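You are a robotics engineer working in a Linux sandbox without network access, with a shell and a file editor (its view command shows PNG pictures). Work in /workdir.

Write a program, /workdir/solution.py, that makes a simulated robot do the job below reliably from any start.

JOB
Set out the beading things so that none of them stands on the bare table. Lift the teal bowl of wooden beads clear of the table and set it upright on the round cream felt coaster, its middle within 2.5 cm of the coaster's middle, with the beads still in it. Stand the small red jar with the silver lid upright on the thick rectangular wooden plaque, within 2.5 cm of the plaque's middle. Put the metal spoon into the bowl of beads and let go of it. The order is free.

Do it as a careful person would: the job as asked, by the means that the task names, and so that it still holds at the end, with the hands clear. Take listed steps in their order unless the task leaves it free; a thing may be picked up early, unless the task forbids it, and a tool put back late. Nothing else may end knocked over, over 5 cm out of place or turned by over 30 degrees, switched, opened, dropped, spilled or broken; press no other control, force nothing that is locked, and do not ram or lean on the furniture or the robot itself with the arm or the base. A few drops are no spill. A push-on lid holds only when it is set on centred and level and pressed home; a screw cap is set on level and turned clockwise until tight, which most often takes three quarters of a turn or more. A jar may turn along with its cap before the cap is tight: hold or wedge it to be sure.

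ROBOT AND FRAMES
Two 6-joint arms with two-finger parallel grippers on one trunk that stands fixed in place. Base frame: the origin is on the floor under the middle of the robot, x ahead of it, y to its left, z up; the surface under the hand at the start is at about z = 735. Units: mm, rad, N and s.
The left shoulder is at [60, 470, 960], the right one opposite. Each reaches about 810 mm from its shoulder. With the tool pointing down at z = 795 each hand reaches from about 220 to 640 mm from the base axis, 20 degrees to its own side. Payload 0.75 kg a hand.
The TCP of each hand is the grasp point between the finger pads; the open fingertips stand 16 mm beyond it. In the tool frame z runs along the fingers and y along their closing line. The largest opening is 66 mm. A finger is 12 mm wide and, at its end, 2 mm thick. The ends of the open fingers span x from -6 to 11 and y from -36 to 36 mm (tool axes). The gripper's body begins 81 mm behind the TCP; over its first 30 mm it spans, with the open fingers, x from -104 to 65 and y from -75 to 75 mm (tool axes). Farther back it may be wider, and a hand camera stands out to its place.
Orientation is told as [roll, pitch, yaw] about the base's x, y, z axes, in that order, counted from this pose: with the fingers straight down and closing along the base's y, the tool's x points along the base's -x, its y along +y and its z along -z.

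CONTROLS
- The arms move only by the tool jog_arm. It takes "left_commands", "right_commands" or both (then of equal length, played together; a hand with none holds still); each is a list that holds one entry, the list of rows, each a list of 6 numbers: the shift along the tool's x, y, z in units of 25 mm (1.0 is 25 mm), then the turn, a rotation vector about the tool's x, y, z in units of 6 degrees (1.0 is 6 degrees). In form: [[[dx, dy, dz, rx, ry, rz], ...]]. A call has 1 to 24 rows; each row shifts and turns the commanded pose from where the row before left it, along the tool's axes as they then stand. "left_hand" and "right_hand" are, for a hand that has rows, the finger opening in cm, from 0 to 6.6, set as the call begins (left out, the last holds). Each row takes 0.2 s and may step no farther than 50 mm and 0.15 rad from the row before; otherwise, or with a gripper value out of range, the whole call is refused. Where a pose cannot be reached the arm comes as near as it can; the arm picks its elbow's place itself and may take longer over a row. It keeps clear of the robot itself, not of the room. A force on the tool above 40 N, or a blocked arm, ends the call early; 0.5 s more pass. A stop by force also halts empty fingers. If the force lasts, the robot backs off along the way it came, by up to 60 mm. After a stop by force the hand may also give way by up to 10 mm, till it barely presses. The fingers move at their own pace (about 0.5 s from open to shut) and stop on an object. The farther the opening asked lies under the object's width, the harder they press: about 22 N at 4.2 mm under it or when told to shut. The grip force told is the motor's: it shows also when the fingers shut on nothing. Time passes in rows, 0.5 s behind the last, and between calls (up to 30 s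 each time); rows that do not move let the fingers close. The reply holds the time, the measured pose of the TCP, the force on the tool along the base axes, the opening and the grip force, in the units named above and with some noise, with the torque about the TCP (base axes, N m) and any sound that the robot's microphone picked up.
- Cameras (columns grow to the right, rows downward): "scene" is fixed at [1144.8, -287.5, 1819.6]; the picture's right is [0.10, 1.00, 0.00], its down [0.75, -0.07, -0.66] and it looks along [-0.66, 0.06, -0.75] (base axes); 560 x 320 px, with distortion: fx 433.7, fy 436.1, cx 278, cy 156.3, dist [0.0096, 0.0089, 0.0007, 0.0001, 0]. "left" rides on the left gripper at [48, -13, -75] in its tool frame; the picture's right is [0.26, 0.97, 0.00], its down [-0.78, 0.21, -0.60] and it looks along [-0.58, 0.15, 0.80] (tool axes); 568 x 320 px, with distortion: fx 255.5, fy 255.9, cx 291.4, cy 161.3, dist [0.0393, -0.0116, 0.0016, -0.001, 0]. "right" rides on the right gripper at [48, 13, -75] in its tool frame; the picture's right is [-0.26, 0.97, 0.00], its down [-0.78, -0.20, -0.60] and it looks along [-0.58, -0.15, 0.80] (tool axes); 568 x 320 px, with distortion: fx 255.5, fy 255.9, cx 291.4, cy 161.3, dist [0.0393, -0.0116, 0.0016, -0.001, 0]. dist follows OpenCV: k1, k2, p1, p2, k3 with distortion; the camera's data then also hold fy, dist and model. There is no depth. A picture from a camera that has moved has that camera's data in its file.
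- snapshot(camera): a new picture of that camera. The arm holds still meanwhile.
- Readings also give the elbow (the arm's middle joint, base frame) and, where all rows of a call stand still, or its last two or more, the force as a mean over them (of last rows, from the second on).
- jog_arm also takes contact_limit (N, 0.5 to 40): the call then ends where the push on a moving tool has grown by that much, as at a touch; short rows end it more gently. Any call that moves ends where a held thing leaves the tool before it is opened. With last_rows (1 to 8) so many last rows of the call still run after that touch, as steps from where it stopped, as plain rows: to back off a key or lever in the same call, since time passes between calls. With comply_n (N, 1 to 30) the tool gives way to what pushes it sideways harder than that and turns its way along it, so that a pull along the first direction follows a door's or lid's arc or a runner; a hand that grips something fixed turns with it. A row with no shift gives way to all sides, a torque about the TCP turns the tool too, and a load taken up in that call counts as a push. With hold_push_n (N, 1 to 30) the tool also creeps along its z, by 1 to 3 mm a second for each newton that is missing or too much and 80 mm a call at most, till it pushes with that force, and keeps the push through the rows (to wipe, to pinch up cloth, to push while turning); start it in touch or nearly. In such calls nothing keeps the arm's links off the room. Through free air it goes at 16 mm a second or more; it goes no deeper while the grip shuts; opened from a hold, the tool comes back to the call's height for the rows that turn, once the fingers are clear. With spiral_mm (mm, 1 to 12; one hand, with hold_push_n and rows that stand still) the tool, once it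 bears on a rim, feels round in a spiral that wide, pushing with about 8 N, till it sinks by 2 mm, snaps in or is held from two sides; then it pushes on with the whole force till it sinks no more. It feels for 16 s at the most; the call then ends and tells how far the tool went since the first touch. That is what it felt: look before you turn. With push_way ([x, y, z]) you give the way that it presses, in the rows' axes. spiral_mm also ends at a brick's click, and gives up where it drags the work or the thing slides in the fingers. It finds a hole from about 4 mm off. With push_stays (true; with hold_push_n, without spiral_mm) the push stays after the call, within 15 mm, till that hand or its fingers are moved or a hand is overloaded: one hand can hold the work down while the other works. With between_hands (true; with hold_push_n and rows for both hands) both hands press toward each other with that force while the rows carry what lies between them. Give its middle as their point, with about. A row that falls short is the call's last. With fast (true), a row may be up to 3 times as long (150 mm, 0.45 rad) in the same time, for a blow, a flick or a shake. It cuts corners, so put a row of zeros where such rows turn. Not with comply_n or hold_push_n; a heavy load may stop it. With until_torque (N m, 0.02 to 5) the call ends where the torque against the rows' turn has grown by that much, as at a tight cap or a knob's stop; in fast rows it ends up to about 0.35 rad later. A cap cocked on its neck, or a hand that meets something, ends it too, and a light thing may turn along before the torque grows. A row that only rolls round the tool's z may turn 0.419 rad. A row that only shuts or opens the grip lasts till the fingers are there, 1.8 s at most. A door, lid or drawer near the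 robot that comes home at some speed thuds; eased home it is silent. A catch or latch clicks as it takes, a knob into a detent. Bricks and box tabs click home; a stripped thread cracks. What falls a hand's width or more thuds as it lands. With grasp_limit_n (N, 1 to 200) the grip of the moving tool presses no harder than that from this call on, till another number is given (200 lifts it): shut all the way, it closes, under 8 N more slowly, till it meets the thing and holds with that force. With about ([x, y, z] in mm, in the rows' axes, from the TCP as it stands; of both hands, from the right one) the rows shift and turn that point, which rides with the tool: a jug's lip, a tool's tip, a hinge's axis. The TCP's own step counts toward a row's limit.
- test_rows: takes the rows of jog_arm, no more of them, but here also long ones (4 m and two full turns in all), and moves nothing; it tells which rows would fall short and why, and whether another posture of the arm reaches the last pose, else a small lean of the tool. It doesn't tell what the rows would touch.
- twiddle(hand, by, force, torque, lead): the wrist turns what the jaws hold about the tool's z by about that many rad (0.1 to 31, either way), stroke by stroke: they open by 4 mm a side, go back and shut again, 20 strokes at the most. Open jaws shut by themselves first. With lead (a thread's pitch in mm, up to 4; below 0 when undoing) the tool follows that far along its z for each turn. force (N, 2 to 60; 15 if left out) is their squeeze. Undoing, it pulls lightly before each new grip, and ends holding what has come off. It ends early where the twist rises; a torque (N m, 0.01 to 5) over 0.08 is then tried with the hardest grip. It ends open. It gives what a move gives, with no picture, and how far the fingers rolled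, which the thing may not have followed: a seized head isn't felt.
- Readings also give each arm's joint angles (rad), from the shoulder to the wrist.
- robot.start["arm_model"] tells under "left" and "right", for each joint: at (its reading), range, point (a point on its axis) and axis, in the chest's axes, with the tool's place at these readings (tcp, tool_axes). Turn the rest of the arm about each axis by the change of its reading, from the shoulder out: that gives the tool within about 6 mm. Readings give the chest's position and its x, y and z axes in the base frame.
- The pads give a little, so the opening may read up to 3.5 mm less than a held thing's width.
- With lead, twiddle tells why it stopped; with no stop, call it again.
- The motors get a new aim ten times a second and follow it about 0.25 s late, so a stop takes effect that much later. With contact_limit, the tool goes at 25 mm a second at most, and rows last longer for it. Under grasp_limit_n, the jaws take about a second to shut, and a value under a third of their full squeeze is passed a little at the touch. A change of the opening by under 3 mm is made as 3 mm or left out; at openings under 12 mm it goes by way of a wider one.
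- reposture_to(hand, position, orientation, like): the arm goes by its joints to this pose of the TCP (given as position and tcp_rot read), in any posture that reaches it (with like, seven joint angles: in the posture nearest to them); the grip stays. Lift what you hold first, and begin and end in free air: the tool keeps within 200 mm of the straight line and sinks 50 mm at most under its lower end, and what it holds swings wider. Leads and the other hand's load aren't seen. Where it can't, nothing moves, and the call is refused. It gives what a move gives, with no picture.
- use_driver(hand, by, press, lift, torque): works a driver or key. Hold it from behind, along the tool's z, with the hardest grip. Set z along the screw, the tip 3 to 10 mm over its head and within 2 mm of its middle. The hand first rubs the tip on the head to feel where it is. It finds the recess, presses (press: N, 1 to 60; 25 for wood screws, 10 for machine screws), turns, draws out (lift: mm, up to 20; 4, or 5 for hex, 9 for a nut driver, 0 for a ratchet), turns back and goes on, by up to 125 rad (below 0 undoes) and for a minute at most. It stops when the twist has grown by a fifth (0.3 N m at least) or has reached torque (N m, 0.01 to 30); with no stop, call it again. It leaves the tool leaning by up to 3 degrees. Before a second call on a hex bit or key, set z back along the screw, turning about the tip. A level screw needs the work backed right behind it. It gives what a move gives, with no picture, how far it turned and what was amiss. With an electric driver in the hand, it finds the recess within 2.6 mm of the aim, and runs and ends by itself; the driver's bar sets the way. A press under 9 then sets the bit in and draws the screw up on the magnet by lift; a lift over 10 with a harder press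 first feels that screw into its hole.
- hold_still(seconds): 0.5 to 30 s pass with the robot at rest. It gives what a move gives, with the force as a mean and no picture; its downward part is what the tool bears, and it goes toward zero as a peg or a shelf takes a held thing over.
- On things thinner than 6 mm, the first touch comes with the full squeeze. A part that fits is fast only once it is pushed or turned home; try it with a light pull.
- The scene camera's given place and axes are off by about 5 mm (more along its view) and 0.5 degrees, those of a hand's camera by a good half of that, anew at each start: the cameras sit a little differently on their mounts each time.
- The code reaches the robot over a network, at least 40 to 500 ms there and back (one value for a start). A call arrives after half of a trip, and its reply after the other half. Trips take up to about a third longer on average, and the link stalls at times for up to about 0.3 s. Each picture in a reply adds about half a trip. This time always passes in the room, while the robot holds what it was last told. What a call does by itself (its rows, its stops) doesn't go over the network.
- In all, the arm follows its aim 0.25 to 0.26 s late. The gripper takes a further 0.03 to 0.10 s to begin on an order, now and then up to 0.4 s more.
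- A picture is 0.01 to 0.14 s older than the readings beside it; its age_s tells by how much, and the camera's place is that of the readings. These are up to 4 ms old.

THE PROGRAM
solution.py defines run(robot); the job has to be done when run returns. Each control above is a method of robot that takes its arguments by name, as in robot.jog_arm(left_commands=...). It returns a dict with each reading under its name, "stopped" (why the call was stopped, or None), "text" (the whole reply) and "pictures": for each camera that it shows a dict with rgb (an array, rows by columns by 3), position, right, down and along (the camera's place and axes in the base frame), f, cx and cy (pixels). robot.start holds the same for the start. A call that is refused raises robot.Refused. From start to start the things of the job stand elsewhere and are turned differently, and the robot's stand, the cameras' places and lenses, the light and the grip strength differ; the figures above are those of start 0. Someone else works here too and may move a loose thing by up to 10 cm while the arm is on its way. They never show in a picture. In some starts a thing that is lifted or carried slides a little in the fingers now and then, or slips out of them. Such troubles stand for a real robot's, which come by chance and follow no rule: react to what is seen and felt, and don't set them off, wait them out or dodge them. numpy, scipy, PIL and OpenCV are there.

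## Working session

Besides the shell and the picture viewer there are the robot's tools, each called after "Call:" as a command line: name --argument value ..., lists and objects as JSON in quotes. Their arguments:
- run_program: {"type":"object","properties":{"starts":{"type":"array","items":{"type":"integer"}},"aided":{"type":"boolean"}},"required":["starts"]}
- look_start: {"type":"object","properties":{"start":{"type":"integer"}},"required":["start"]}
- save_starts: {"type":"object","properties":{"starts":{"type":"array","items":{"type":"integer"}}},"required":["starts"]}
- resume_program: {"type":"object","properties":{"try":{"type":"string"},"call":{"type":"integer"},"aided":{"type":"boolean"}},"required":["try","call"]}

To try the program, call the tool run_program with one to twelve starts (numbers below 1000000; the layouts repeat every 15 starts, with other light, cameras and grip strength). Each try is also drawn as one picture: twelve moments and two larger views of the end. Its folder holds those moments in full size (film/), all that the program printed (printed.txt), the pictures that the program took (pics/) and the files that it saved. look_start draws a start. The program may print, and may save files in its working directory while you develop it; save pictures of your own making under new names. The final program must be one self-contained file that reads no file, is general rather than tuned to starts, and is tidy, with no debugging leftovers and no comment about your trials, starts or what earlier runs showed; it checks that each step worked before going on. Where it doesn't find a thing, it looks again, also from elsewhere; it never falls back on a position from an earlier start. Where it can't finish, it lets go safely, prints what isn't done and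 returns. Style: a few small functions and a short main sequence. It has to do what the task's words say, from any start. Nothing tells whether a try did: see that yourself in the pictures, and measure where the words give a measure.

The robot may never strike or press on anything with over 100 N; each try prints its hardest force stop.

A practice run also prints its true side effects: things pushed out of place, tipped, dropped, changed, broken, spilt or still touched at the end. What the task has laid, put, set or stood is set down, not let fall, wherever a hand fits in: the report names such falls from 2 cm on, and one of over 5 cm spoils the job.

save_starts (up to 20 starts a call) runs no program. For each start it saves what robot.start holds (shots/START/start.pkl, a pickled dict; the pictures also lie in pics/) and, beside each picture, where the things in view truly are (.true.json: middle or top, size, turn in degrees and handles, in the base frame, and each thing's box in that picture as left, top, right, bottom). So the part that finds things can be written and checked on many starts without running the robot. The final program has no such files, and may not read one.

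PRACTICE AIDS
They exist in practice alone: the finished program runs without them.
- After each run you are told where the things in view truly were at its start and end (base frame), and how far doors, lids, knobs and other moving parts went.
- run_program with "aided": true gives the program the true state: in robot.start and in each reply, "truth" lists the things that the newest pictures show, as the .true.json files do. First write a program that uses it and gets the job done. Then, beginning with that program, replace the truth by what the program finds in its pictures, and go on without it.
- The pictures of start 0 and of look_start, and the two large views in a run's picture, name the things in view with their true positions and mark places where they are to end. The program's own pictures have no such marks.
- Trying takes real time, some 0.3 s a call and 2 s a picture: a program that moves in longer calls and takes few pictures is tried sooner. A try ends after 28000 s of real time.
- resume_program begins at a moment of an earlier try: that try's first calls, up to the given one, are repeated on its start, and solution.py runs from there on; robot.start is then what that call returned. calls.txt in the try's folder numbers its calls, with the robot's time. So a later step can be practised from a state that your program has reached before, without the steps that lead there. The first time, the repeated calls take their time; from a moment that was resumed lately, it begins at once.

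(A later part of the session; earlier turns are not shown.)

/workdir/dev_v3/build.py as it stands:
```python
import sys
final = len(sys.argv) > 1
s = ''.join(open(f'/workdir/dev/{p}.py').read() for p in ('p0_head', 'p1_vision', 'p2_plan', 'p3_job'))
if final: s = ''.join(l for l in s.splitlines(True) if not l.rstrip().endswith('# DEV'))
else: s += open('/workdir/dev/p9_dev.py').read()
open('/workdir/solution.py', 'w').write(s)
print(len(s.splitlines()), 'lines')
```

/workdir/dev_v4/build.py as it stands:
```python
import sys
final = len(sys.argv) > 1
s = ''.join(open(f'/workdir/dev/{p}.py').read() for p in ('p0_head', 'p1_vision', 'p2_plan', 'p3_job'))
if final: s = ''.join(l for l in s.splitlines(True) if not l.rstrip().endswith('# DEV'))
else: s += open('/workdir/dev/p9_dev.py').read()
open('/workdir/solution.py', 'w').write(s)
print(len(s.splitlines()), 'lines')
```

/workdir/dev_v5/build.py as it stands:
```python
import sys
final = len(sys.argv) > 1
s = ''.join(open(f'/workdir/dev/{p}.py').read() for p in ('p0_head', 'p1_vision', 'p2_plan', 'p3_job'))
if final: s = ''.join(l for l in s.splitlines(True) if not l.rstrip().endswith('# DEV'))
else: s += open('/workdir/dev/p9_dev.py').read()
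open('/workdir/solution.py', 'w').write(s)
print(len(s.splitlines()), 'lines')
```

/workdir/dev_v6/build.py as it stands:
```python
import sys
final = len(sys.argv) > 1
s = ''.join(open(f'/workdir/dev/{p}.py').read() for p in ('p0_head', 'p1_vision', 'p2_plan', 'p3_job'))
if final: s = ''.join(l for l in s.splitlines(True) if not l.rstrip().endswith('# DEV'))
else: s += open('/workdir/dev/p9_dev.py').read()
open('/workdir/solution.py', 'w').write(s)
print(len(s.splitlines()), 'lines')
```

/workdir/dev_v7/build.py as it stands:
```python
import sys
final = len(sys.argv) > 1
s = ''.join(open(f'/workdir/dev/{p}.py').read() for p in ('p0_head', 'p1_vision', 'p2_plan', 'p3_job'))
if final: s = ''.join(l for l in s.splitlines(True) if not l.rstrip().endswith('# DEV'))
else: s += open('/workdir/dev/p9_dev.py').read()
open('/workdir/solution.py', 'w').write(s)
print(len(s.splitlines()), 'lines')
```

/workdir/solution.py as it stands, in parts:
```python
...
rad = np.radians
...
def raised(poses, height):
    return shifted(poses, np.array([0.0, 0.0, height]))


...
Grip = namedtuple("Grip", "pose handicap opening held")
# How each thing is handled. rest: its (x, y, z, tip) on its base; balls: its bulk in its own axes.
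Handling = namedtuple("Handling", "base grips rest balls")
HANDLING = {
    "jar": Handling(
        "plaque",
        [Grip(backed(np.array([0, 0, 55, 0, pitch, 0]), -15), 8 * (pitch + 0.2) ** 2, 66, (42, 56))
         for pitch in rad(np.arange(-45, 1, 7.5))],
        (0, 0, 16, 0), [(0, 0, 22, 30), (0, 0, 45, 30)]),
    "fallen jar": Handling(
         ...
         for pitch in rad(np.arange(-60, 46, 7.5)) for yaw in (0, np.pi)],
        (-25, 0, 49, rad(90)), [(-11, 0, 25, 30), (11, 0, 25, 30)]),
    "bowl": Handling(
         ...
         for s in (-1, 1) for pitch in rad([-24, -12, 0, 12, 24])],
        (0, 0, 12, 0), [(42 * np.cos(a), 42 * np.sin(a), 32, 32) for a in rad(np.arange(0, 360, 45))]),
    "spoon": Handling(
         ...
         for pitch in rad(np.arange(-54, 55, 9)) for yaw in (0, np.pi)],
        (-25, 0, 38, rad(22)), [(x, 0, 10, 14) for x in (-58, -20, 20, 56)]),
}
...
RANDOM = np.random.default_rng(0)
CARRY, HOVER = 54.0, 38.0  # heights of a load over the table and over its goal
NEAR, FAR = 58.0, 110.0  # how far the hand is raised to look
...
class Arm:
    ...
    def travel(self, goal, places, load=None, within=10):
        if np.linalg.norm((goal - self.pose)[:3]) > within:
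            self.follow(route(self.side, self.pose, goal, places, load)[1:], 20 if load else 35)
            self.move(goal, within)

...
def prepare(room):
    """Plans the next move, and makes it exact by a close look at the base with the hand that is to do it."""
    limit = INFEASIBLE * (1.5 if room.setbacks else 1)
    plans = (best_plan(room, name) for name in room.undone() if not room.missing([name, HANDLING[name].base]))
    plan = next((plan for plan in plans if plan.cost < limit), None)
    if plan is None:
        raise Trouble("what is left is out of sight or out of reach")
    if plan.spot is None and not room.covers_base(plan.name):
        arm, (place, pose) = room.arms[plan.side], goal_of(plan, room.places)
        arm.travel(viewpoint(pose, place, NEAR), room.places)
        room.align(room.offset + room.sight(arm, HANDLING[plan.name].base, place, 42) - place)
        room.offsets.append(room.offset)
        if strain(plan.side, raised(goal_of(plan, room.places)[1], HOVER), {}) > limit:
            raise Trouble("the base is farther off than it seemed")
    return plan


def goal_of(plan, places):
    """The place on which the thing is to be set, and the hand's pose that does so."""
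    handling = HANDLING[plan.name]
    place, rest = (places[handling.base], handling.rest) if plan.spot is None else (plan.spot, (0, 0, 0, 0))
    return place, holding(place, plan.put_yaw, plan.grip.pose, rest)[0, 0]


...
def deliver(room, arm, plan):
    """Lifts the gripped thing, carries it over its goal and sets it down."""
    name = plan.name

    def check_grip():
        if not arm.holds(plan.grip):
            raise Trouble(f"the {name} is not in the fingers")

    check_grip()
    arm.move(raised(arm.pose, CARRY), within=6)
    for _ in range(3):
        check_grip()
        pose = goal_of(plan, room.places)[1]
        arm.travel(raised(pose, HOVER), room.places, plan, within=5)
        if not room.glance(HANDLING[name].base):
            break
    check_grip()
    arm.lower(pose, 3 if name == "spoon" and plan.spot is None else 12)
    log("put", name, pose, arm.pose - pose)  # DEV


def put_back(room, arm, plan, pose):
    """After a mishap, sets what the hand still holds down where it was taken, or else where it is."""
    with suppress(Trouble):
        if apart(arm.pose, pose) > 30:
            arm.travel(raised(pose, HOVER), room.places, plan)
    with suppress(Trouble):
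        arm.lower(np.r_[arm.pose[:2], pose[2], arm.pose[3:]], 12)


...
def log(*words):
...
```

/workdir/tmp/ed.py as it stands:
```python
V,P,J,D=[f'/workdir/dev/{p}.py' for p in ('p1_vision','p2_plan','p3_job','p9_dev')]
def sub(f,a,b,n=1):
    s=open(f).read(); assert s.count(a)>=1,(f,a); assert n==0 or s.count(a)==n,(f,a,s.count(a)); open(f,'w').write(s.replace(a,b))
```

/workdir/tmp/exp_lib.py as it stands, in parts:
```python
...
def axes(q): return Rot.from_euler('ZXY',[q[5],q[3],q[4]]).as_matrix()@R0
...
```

View /workdir/tmp/m.png

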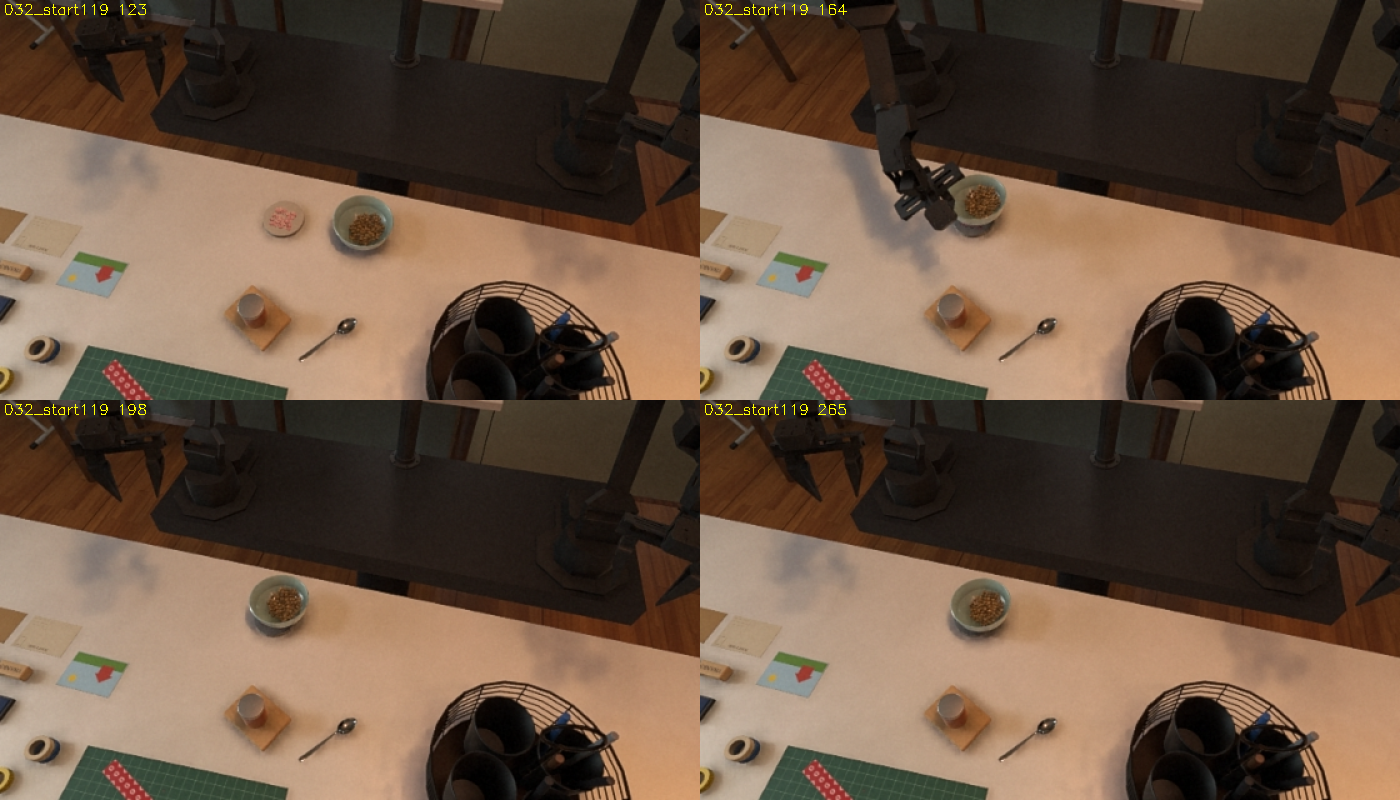

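```bash
cd /workdir/tmp; python - <<'E'
from ed import *
sub(P,'''# How each thing is handled. rest: its (x, y, z, tip) on its base; balls: its bulk in its own axes.
Handling = namedtuple("Handling", "base grips rest balls")''','''# How each thing is handled. rest: its (x, y, z, tip) on its base; balls: its bulk in its own axes;
# hover: how high it is brought in over its goal, which leaves room for a slide in the fingers.
Handling = namedtuple("Handling", "base grips rest balls hover")''')
sub(P,'[(0, 0, 22, 30), (0, 0, 45, 30)]),','[(0, 0, 22, 30), (0, 0, 45, 30)], 48),')
sub(P,'[(-11, 0, 25, 30), (11, 0, 25, 30)]),','[(-11, 0, 25, 30), (11, 0, 25, 30)], 48),')
sub(P,'for a in rad(np.arange(0, 360, 45))]),','for a in rad(np.arange(0, 360, 45))], 52),')
sub(P,'for x in (-58, -20, 20, 56)]),','for x in (-58, -20, 20, 56)], 38),')
sub(P,'CARRY, HOVER = 54.0, 38.0  # heights of a load over the table and over its goal','CARRY = 54.0  # how high a load is lifted')
sub(J,'raised(goal_of(plan, room.places)[1], HOVER), {})','raised(goal_of(plan, room.places)[1], HANDLING[plan.name].hover), {})')
sub(J,'arm.travel(raised(pose, HOVER), room.places, plan, within=5)','arm.travel(raised(pose, HANDLING[name].hover), room.places, plan, within=5)')
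sub(J,'arm.travel(raised(pose, HOVER), room.places, plan)','arm.travel(raised(pose, CARRY), room.places, plan)')
E
cd ..; python dev/build.py final; awk 'length>120{print FILENAME": "FNR": "length}' solution.py; grep -n HOVER solution.py; python dev/build.py
```

```text
906 lines
1023 lines
```

Call:
run_program --starts '[119,108,115,134,128,129,130,131]' --aided true

```text
start 119: the program ran to its end; ended at 581 s after 389 calls; force stops 0; side effects: none; picture: runs/033_start119/film.png
truly, at the start (base frame, mm): wood bead bowl middle [264.0, 133.0, 763.0], turned -110.0 degrees; wool coaster middle [342.0, -192.0, 741.0], turned 86.0 degrees; bead jar middle [377.0, -299.0, 768.0], turned 57.0 degrees; wooden plaque middle [585.0, -165.0, 743.0], turned -115.0 degrees; bead spoon middle [593.0, -9.0, 742.0], turned 139.0 degrees; black caddy cup middle [537.0, 297.0, 827.0], turned -90.0 degrees; chipboard picture postcard middle [580.0, -560.0, 736.0], turned -90.0 degrees; felt pen middle [535.0, 382.0, 860.0], turned -90.0 degrees; paper offcut middle [770.0, -360.0, 739.0], its own corners [[781.0, -299.0, 738.0], [732.0, -409.0, 738.0], [759.0, -421.0, 738.0], [808.0, -311.0, 738.0]], 100% lying open
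truly, at the end (base frame, mm): wood bead bowl middle [344.0, -201.0, 775.0], turned -82.0 degrees; wool coaster middle [342.0, -192.0, 741.0], turned 86.0 degrees; bead jar middle [590.0, -165.0, 784.0], turned -33.0 degrees; wooden plaque middle [585.0, -165.0, 743.0], turned -115.0 degrees; bead spoon middle [329.0, -220.0, 790.0], turned 46.0 degrees; felt pen middle [544.0, 434.0, 860.0], turned -90.0 degrees; felt pen middle [535.0, 382.0, 860.0], turned -90.0 degrees; felt pen middle [596.0, 424.0, 860.0], turned -90.0 degrees; felt pen middle [587.0, 373.0, 860.0], turned -90.0 degrees; black caddy cup middle [565.0, 403.0, 827.0], turned -90.0 degrees; black caddy cup middle [537.0, 297.0, 827.0], turned -90.0 degrees; felt pen middle [651.0, 405.0, 860.0], turned -90.0 degrees; felt pen middle [641.0, 353.0, 860.0], turned -90.0 degrees; turning tool caddy basket middle [604.0, 336.0, 804.0], turned to -0.0 degrees (shut 0.0, open 360.0); chipboard picture postcard middle [580.0, -560.0, 736.0], turned -90.0 degrees; black caddy cup middle [672.0, 374.0, 827.0], turned -90.0 degrees
truly, parts that move: turning tool caddy basket turns from 0 (shut) to 360 (open) degrees: -0 at the start, -0 to -0 on the way, -0 at the end

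start 108: the program ran to its end; ended at 366 s after 292 calls; force stops 0; side effects: none; picture: runs/033_start108/film.png
truly, at the start (base frame, mm): wood bead bowl middle [340.0, 50.0, 763.0], turned -146.0 degrees; wool coaster middle [312.0, -185.0, 741.0], turned -180.0 degrees; bead jar middle [419.0, -302.0, 768.0], turned 38.0 degrees; wooden plaque middle [583.0, -27.0, 743.0], turned 16.0 degrees; bead spoon middle [530.0, 110.0, 742.0], turned 148.0 degrees; black caddy cup middle [587.0, 297.0, 827.0], turned -90.0 degrees; felt pen middle [585.0, 382.0, 860.0], turned -90.0 degrees; felt pen middle [637.0, 372.0, 860.0], turned -91.0 degrees; black caddy cup middle [693.0, 268.0, 827.0], turned -90.0 degrees; turning tool caddy basket middle [654.0, 335.0, 804.0], turned to -0.0 degrees (shut 0.0, open 360.0); felt pen middle [595.0, 434.0, 860.0], turned -91.0 degrees; black caddy cup middle [616.0, 403.0, 827.0], turned -90.0 degrees; felt pen middle [691.0, 353.0, 860.0], turned -90.0 degrees
truly, at the end (base frame, mm): wood bead bowl middle [312.0, -186.0, 775.0], turned -97.0 degrees; wool coaster middle [312.0, -185.0, 741.0], turned -180.0 degrees; bead jar middle [583.0, -28.0, 784.0], turned -51.0 degrees; wooden plaque middle [583.0, -27.0, 743.0], turned 16.0 degrees; bead spoon middle [286.0, -206.0, 791.0], turned 45.0 degrees; felt pen middle [585.0, 382.0, 860.0], turned -90.0 degrees; felt pen middle [595.0, 434.0, 860.0], turned -91.0 degrees; felt pen middle [637.0, 372.0, 860.0], turned -91.0 degrees; felt pen middle [646.0, 424.0, 860.0], turned -90.0 degrees; black caddy cup middle [616.0, 403.0, 827.0], turned -90.0 degrees; black caddy cup middle [587.0, 297.0, 827.0], turned -90.0 degrees; felt pen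 middle [701.0, 405.0, 860.0], turned -91.0 degrees; felt pen middle [691.0, 353.0, 860.0], turned -90.0 degrees; turning tool caddy basket middle [654.0, 335.0, 804.0], turned to -0.0 degrees (shut 0.0, open 360.0)
truly, parts that move: turning tool caddy basket turns from 0 (shut) to 360 (open) degrees: -0 at the start, -0 to -0 on the way, -0 at the end

start 115: the program ran to its end; ended at 519 s after 479 calls; force stops 0; side effects: none; picture: runs/033_start115/film.png
truly, at the start (base frame, mm): wood bead bowl middle [345.0, 28.0, 763.0], turned -177.0 degrees; wool coaster middle [267.0, -241.0, 741.0], turned 57.0 degrees; bead jar middle [421.0, -234.0, 768.0], turned 51.0 degrees; wooden plaque middle [600.0, -158.0, 743.0], turned -15.0 degrees; bead spoon middle [497.0, 92.0, 742.0], turned 103.0 degrees; black caddy cup middle [537.0, 297.0, 827.0], turned -90.0 degrees; chipboard picture postcard middle [580.0, -560.0, 736.0], turned -90.0 degrees; felt pen middle [535.0, 382.0, 860.0], turned -90.0 degrees; black caddy cup middle [643.0, 268.0, 827.0], turned -90.0 degrees; felt pen middle [587.0, 373.0, 860.0], turned -90.0 degrees; turning tool caddy basket middle [604.0, 336.0, 804.0], turned to -0.0 degrees (shut 0.0, open 360.0); felt pen middle [641.0, 353.0, 860.0], turned -90.0 degrees; felt pen middle [544.0, 434.0, 860.0], turned -90.0 degrees; black caddy cup middle [565.0, 403.0, 827.0], turned -90.0 degrees; paper offcut middle [770.0, -360.0, 739.0], its own corners [[781.0, -299.0, 738.0], [732.0, -409.0, 738.0], [759.0, -421.0, 738.0], [808.0, -311.0, 738.0]], 100% lying open
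truly, at the end (base frame, mm): wood bead bowl middle [274.0, -245.0, 775.0], turned -103.0 degrees; wool coaster middle [267.0, -241.0, 741.0], turned 57.0 degrees; bead jar middle [600.0, -158.0, 784.0], turned 132.0 degrees; wooden plaque middle [600.0, -158.0, 743.0], turned -15.0 degrees; bead spoon middle [253.0, -260.0, 790.0], turned 33.0 degrees; felt pen middle [535.0, 382.0, 860.0], turned -90.0 degrees; felt pen middle [544.0, 434.0, 860.0], turned -90.0 degrees; felt pen middle [587.0, 373.0, 860.0], turned -90.0 degrees; felt pen middle [596.0, 424.0, 860.0], turned -90.0 degrees; black caddy cup middle [565.0, 403.0, 827.0], turned -90.0 degrees; black caddy cup middle [537.0, 297.0, 827.0], turned -90.0 degrees; felt pen middle [641.0, 353.0, 860.0], turned -90.0 degrees; turning tool caddy basket middle [604.0, 336.0, 804.0], turned to -0.0 degrees (shut 0.0, open 360.0); chipboard picture postcard middle [580.0, -560.0, 736.0], turned -90.0 degrees; black caddy cup middle [643.0, 268.0, 827.0], turned -90.0 degrees; turning tool caddy middle [604.0, 336.0, 743.0], turned -90.0 degrees
truly, parts that move: turning tool caddy basket turns from 0 (shut) to 360 (open) degrees: -0 at the start, -0 to -0 on the way, -0 at the end

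start 134: the program ran to its end; ended at 425 s after 376 calls; force stops 0; side effects: none; picture: runs/033_start134/film.png
truly, at the start (base frame, mm): wood bead bowl middle [264.0, 133.0, 763.0], turned -111.0 degrees; wool coaster middle [342.0, -192.0, 741.0], turned 86.0 degrees; bead jar middle [377.0, -299.0, 768.0], turned 57.0 degrees; wooden plaque middle [585.0, -165.0, 743.0], turned -115.0 degrees; bead spoon middle [593.0, -9.0, 742.0], turned 139.0 degrees; black caddy cup middle [537.0, 297.0, 827.0], turned -90.0 degrees; felt pen middle [535.0, 382.0, 860.0], turned -90.0 degrees; black caddy cup middle [643.0, 268.0, 827.0], turned -90.0 degrees; turning tool caddy basket middle [604.0, 335.0, 804.0], turned to -0.0 degrees (shut 0.0, open 360.0); felt pen middle [545.0, 434.0, 860.0], turned -91.0 degrees; black caddy cup middle [566.0, 403.0, 827.0], turned -90.0 degrees
truly, at the end (base frame, mm): wood bead bowl middle [352.0, -200.0, 775.0], turned -82.0 degrees; wool coaster middle [342.0, -192.0, 741.0], turned 86.0 degrees; bead jar middle [589.0, -168.0, 784.0], turned -34.0 degrees; wooden plaque middle [585.0, -165.0, 743.0], turned -115.0 degrees; bead spoon middle [340.0, -220.0, 786.0], turned 48.0 degrees; black caddy cup middle [537.0, 297.0, 827.0], turned -90.0 degrees; turning tool caddy basket middle [604.0, 335.0, 804.0], turned to -0.0 degrees (shut 0.0, open 360.0); chipboard picture postcard middle [580.0, -560.0, 736.0], turned -90.0 degrees; black caddy cup middle [643.0, 268.0, 827.0], turned -90.0 degrees; turning tool caddy middle [604.0, 335.0, 743.0], turned -90.0 degrees
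truly, parts that move: turning tool caddy basket turns from 0 (shut) to 360 (open) degrees: -0 at the start, -0 to -0 on the way, -0 at the end

start 128: the program ran to its end; ended at 398 s after 355 calls; force stops 0; side effects: none; picture: runs/033_start128/film.png
truly, at the start (base frame, mm): wood bead bowl middle [360.0, 30.0, 763.0], turned 81.0 degrees; wool coaster middle [312.0, -117.0, 741.0], turned 96.0 degrees; bead jar middle [396.0, -288.0, 768.0], turned -141.0 degrees; wooden plaque middle [538.0, -143.0, 743.0], turned 122.0 degrees; bead spoon middle [523.0, 67.0, 742.0], turned 156.0 degrees; black caddy cup middle [587.0, 247.0, 827.0], turned -90.0 degrees; felt pen middle [585.0, 332.0, 860.0], turned -90.0 degrees
truly, at the end (base frame, mm): wood bead bowl middle [318.0, -209.0, 775.0], turned 134.0 degrees; wool coaster middle [319.0, -201.0, 741.0], turned 95.0 degrees; bead jar middle [534.0, -143.0, 784.0], turned 152.0 degrees; wooden plaque middle [538.0, -143.0, 743.0], turned 122.0 degrees; bead spoon middle [300.0, -223.0, 789.0], turned 38.0 degrees; felt pen middle [594.0, 384.0, 860.0], turned -91.0 degrees; felt pen middle [585.0, 332.0, 860.0], turned -90.0 degrees; felt pen middle [637.0, 322.0, 860.0], turned -91.0 degrees; black caddy cup middle [616.0, 353.0, 827.0], turned -90.0 degrees; black caddy cup middle [587.0, 247.0, 827.0], turned -90.0 degrees
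truly, parts that move: turning tool caddy basket turns from 0 (shut) to 360 (open) degrees: -0 at the start, -0 to -0 on the way, -0 at the end

start 129: the program ran to its end; ended at 398 s after 332 calls; force stops 0; side effects: none; picture: runs/033_start129/film.png
truly, at the start (base frame, mm): wood bead bowl middle [311.0, 171.0, 763.0], turned -10.0 degrees; wool coaster middle [373.0, -140.0, 741.0], turned 91.0 degrees; bead jar middle [483.0, -305.0, 768.0], turned -7.0 degrees; wooden plaque middle [607.0, -204.0, 743.0], turned 74.0 degrees; bead spoon middle [566.0, 113.0, 742.0], turned -138.0 degrees
truly, at the end (base frame, mm): wood bead bowl middle [374.0, -141.0, 775.0], turned -137.0 degrees; wool coaster middle [374.0, -141.0, 741.0], turned 91.0 degrees; bead jar middle [604.0, -214.0, 784.0], turned 84.0 degrees; wooden plaque middle [607.0, -204.0, 743.0], turned 74.0 degrees; bead spoon middle [371.0, -160.0, 790.0], turned 92.0 degrees; felt pen middle [585.0, 432.0, 860.0], turned -90.0 degrees; felt pen middle [595.0, 484.0, 860.0], turned -91.0 degrees; black caddy cup middle [587.0, 347.0, 827.0], turned -90.0 degrees; black caddy cup middle [616.0, 453.0, 827.0], turned -90.0 degrees; turning tool caddy basket middle [654.0, 385.0, 804.0], turned to -0.0 degrees (shut 0.0, open 360.0)
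truly, parts that move: turning tool caddy basket turns from 0 (shut) to 360 (open) degrees: -0 at the start, -0 to -0 on the way, -0 at the end

start 130: the program ran to its end; ended at 492 s after 397 calls; force stops 0; side effects: none; picture: runs/033_start130/film.png
truly, at the start (base frame, mm): wood bead bowl middle [345.0, 28.0, 763.0], turned -178.0 degrees; wool coaster middle [267.0, -241.0, 741.0], turned 57.0 degrees; bead jar middle [421.0, -234.0, 768.0], turned 51.0 degrees; wooden plaque middle [600.0, -158.0, 743.0], turned -15.0 degrees; bead spoon middle [497.0, 92.0, 742.0], turned 103.0 degrees; black caddy cup middle [537.0, 297.0, 827.0], turned -90.0 degrees; felt pen middle [535.0, 382.0, 860.0], turned -90.0 degrees; chipboard picture postcard middle [580.0, -560.0, 736.0], turned -90.0 degrees; black caddy cup middle [643.0, 268.0, 827.0], turned -90.0 degrees; felt pen middle [587.0, 372.0, 860.0], turned -91.0 degrees; turning tool caddy basket middle [604.0, 335.0, 804.0], turned to -0.0 degrees (shut 0.0, open 360.0); felt pen middle [641.0, 353.0, 860.0], turned -90.0 degrees; felt pen middle [545.0, 434.0, 860.0], turned -91.0 degrees; black caddy cup middle [566.0, 403.0, 827.0], turned -90.0 degrees
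truly, at the end (base frame, mm): wood bead bowl middle [269.0, -241.0, 775.0], turned -102.0 degrees; wool coaster middle [267.0, -241.0, 741.0], turned 57.0 degrees; bead jar middle [598.0, -155.0, 784.0], turned 131.0 degrees; wooden plaque middle [601.0, -157.0, 743.0], turned -16.0 degrees; bead spoon middle [242.0, -246.0, 792.0], turned 17.0 degrees; felt pen middle [535.0, 382.0, 860.0], turned -90.0 degrees; felt pen middle [545.0, 434.0, 860.0], turned -91.0 degrees; felt pen middle [587.0, 372.0, 860.0], turned -91.0 degrees; felt pen middle [596.0, 424.0, 860.0], turned -90.0 degrees; black caddy cup middle [566.0, 403.0, 827.0], turned -90.0 degrees; black caddy cup middle [537.0, 297.0, 827.0], turned -90.0 degrees; felt pen middle [651.0, 405.0, 860.0], turned -91.0 degrees; felt pen middle [641.0, 353.0, 860.0], turned -90.0 degrees; turning tool caddy basket middle [604.0, 335.0, 804.0], turned to -0.0 degrees (shut 0.0, open 360.0); chipboard picture postcard middle [580.0, -560.0, 736.0], turned -90.0 degrees; felt pen middle [703.0, 395.0, 860.0], turned -90.0 degrees
truly, parts that move: turning tool caddy basket turns from 0 (shut) to 360 (open) degrees: -0 at the start, -0 to -0 on the way, -0 at the end

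start 131: the program ran to its end; ended at 320 s after 260 calls; force stops 0; side effects: none; picture: runs/033_start131/film.png
truly, at the start (base frame, mm): wood bead bowl middle [387.0, 144.0, 763.0], turned 129.0 degrees; wool coaster middle [315.0, -127.0, 741.0], turned -170.0 degrees; bead jar middle [423.0, -335.0, 768.0], turned 83.0 degrees; wooden plaque middle [572.0, -224.0, 743.0], turned -157.0 degrees; bead spoon middle [584.0, 91.0, 742.0], turned 77.0 degrees; black caddy cup middle [587.0, 297.0, 827.0], turned -90.0 degrees
truly, at the end (base frame, mm): wood bead bowl middle [315.0, -129.0, 775.0], turned -18.0 degrees; wool coaster middle [315.0, -128.0, 741.0], turned -170.0 degrees; bead jar middle [565.0, -224.0, 784.0], turned 84.0 degrees; wooden plaque middle [572.0, -224.0, 743.0], turned -157.0 degrees; bead spoon middle [305.0, -143.0, 791.0], turned 60.0 degrees; felt pen middle [585.0, 382.0, 860.0], turned -90.0 degrees; felt pen middle [595.0, 434.0, 860.0], turned -91.0 degrees; felt pen middle [637.0, 372.0, 860.0], turned -91.0 degrees; felt pen middle [646.0, 424.0, 860.0], turned -90.0 degrees; black caddy cup middle [616.0, 403.0, 827.0], turned -90.0 degrees; black caddy cup middle [587.0, 297.0, 827.0], turned -90.0 degrees; felt pen middle [691.0, 353.0, 860.0], turned -90.0 degrees; felt pen middle [701.0, 405.0, 860.0], turned -91.0 degrees; turning tool caddy basket middle [654.0, 335.0, 804.0], turned to -0.0 degrees (shut 0.0, open 360.0)
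truly, parts that move: turning tool caddy basket turns from 0 (shut) to 360 (open) degrees: -0 at the start, -0 to -0 on the way, -0 at the end
```

```bash
cd /workdir; cp -r dev dev_v8; cd tmp; python sm.py 033 | cut -c1-240
```

```text
033_start108 calls 292 Fmax 28 jar 1 bowl 1 spoon 34 
  jar/r8 pl:1.16[-5,13] ja:0.92[0,2] ja:0.93[-2,2] grasp-2 put+14 ja:0.9[1,16] 
  bowl/r0 co:0.83[2,3] bo:1.04[0,10] bo:0.97[-2,10] grasp-0 put-3 bo:0.87[1,3] 
  spoon/l5* sp:1.44[1,-1] sp:1.35[3,1] grasp+3 <<201 Trying again: stopped in row 16 (left hand): the held thing left the tool; the commanded pose is now the measu>> 
  spoon/r2 bo:1.04[-5,12] sp:1.4[0,18] sp:1.4[1,14] grasp+1 put-5 ha:0.73
033_start115 calls 479 Fmax 30 jar 0 bowl 8 spoon 26 
  jar/r2 pl:1.16[3,0] ja:0.84[-5,-4] ja:1.0[-3,-6] grasp-1 put+2 ja:0.81[6,-1] 
  bowl/r0 co:0.83[4,-5] bo:1.05[4,-5] bo:1.0[1,-7] grasp+1 put-3 bo:0.81[7,4] 
  bowl/r0 bo:1.07[4,-2] bo:0.99[5,2] grasp+1 put+0 bo:0.94[6,2] 
  spoon/l5* sp:1.48[7,-16] sp:1.36[3,-15] grasp+2 <<278 Trying again: stopped in row 4 (left hand): the held thing left the tool; the commanded pose is now the measur>> 
  spoon/l6* sp:1.42[4,-14] sp:1.34[2,-14] grasp+3 put+2 
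  spoon/r1 bo:1.0[0,-4] sp:1.34[2,1] sp:1.32[5,2] grasp+1 <<407 Trying again: stopped in row 5 (right hand): the held thing left the tool; the commanded pose is now the measu>> 
  spoon/r3 bo:0.97[1,-2] sp:1.28[2,2] sp:1.3[2,-4] grasp+2 put-2 ha:0.56
033_start119 calls 389 Fmax 30 jar 5 bowl 9 spoon 24 
  jar/r2 pl:1.01[3,3] ja:0.85[-4,0] ja:0.95[-3,-1] grasp-1 put+1 ja:0.85[2,4] 
  bowl/r1 co:0.88[-1,-8] bo:1.11[-1,0] bo:1.02[-2,2] grasp-2 put-6 bo:0.93[-3,-4] 
  spoon/l5* sp:1.39[6,-3] sp:1.28[-1,7] grasp+10 
  spoon/l6* sp:1.37[-6,-2] sp:1.34[-3,2] grasp+4 put+11 
  spoon/r2 bo:0.86[-2,2] sp:1.32[1,1] sp:1.38[0,3] grasp-1 put-3 ha:0.54
033_start128 calls 355 Fmax 25 jar 4 bowl 8 spoon 23 
  jar/r1 pl:1.01[-6,-1] ja:0.76[-3,1] ja:0.87[-2,-2] grasp-0 <<37 Trying again: stopped in row 5 (right hand): the held thing left the tool; the commanded pose is now the measu>> 
  jar/r1 pl:1.08[-5,-2] ja:0.94[0,2] ja:1.03[1,1] grasp-1 put-2 ja:0.77[2,0] 
  bowl/r1 co:0.84[-4,-2] bo:1.08[-6,-1] bo:0.98[-2,-4] <<142 MOVED coaster [312.0,-117.0,741.0] [319.0,-201.0,741.0] 96.0 95.0>> grasp-1 put-2 bo:0.9[4,0] 
  spoon/l6* sp:1.46[12,6] sp:1.26[15,-2] grasp+1 put+2 
  spoon/r2 bo:0.76[-5,1] sp:1.34[-5,-2] sp:1.39[-4,-1] grasp+1 put-5 ha:0.51
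033_start129 calls 332 Fmax 30 jar 10 bowl 0 spoon 19 
  jar/r2 pl:1.13[1,0] ja:0.85[11,0] ja:0.81[8,3] grasp+1 put-2 ja:0.76[2,5] 
  bowl/l2 co:1.03[2,4] bo:1.07[-13,-1] bo:1.02[-11,2] grasp+0 put+2 bo:0.91[1,11] 
  spoon/l6* sp:1.4[-6,1] sp:1.36[-5,4] grasp+1 put+2 
  spoon/r4 bo:0.97[4,4] sp:1.4[9,6] sp:1.34[3,6] grasp-0 put+1 ha:0.63
033_start130 calls 397 Fmax 32 jar 4 bowl 2 spoon 27 
  jar/r2 pl:1.1[1,5] ja:0.85[1,-3] ja:1.0[0,-5] grasp-1 <<38 Trying again: the jar is not in the fingers>> 
  jar/r2 pl:1.1[2,4] ja:0.94[-3,7] ja:1.02[0,5] grasp-1 <<80 Trying again: stopped in row 14 (right hand): the held thing left the tool; the commanded pose is now the meas>> 
  jar/r2 pl:1.08[2,4] ja:0.88[0,-5] ja:0.93[0,-5] grasp-0 put+3 ja:0.79[6,2] 
  bowl/r1 co:0.8[3,2] bo:1.09[-1,-6] bo:1.01[1,-3] grasp+0 put+1 bo:0.89[4,4] 
  spoon/l6* sp:1.38[7,-18] sp:1.37[5,-17] grasp+2 put+4 
  spoon/r2 bo:0.94[0,2] sp:1.4[-2,2] sp:1.38[-2,9] grasp+2 put-4 ha:0.5
033_start131 calls 260 Fmax 29 jar 7 bowl 1 spoon 18 
  jar/r1 pl:1.09[-7,-4] ja:0.74[-3,-3] <<9 MOVED jar [423.0,-335.0,768.0] [446.0,-279.0,768.0] 83.0 84.0>> <<10 MOVED jar [446.0,-279.0,768.0] [460.0,-246.0,768.0] 84.0 85.0>> ja:none <<12 Trying again: the jar is not where it should be>> 
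  jar/r1 pl:1.08[-7,-4] ja:0.73[2,-1] ja:0.83[0,-3] grasp+0 put-1 ja:0.67[0,-3] 
  bowl/l1 co:0.94[0,-6] bo:1.08[-11,-5] bo:1.01[-12,-3] grasp-0 put+0 bo:0.89[0,-8] 
  spoon/l13 bo:0.99[0,-2] sp:1.31[-2,-8] sp:1.34[1,-5] grasp+5 put+4 ha:0.6
033_start134 calls 376 Fmax 31 jar 5 bowl 13 spoon 23 trace:caddy 0.38 err [0.4 1.9] 
  jar/r2 pl:1.05[6,2] ja:0.86[-2,4] ja:0.97[-1,4] grasp-1 put+2 ja:0.84[5,3] 
  bowl/r1 co:0.85[7,-11] bo:1.15[1,-2] bo:1.06[0,-2] grasp-1 put-4 bo:0.98[3,-4] 
  spoon/l5* sp:1.41[12,-7] sp:1.21[5,0] grasp+8 
  spoon/l6* sp:1.35[0,-6] sp:1.32[1,-2] grasp+6 put+7 
  spoon/r2 bo:0.99[3,3] sp:1.34[3,3] sp:1.32[3,4] grasp-1 put-4 ha:0.76
```

```bash
cd /workdir; python dev/build.py final; cp solution.py dev_v8/final.py; grep -c "log(\"\|DEV\|truth\|_TIP" solution.py; python -c "import solution"; md5sum solution.py; ls runs | sed 's/.*start//' | sort -nu | tr '\n' ' '
```

```text
906 lines
0
d469885fe8f78e6dd1759dedbbde6c24  solution.py
0 1 2 3 4 5 6 7 8 10 14 22 26 49 58 100 101 102 103 104 105 106 107 108 109 110 111 112 113 114 115 116 117 118 119 120 121 122 123 124 125 126 127 128 129 130 131 134 142 
```

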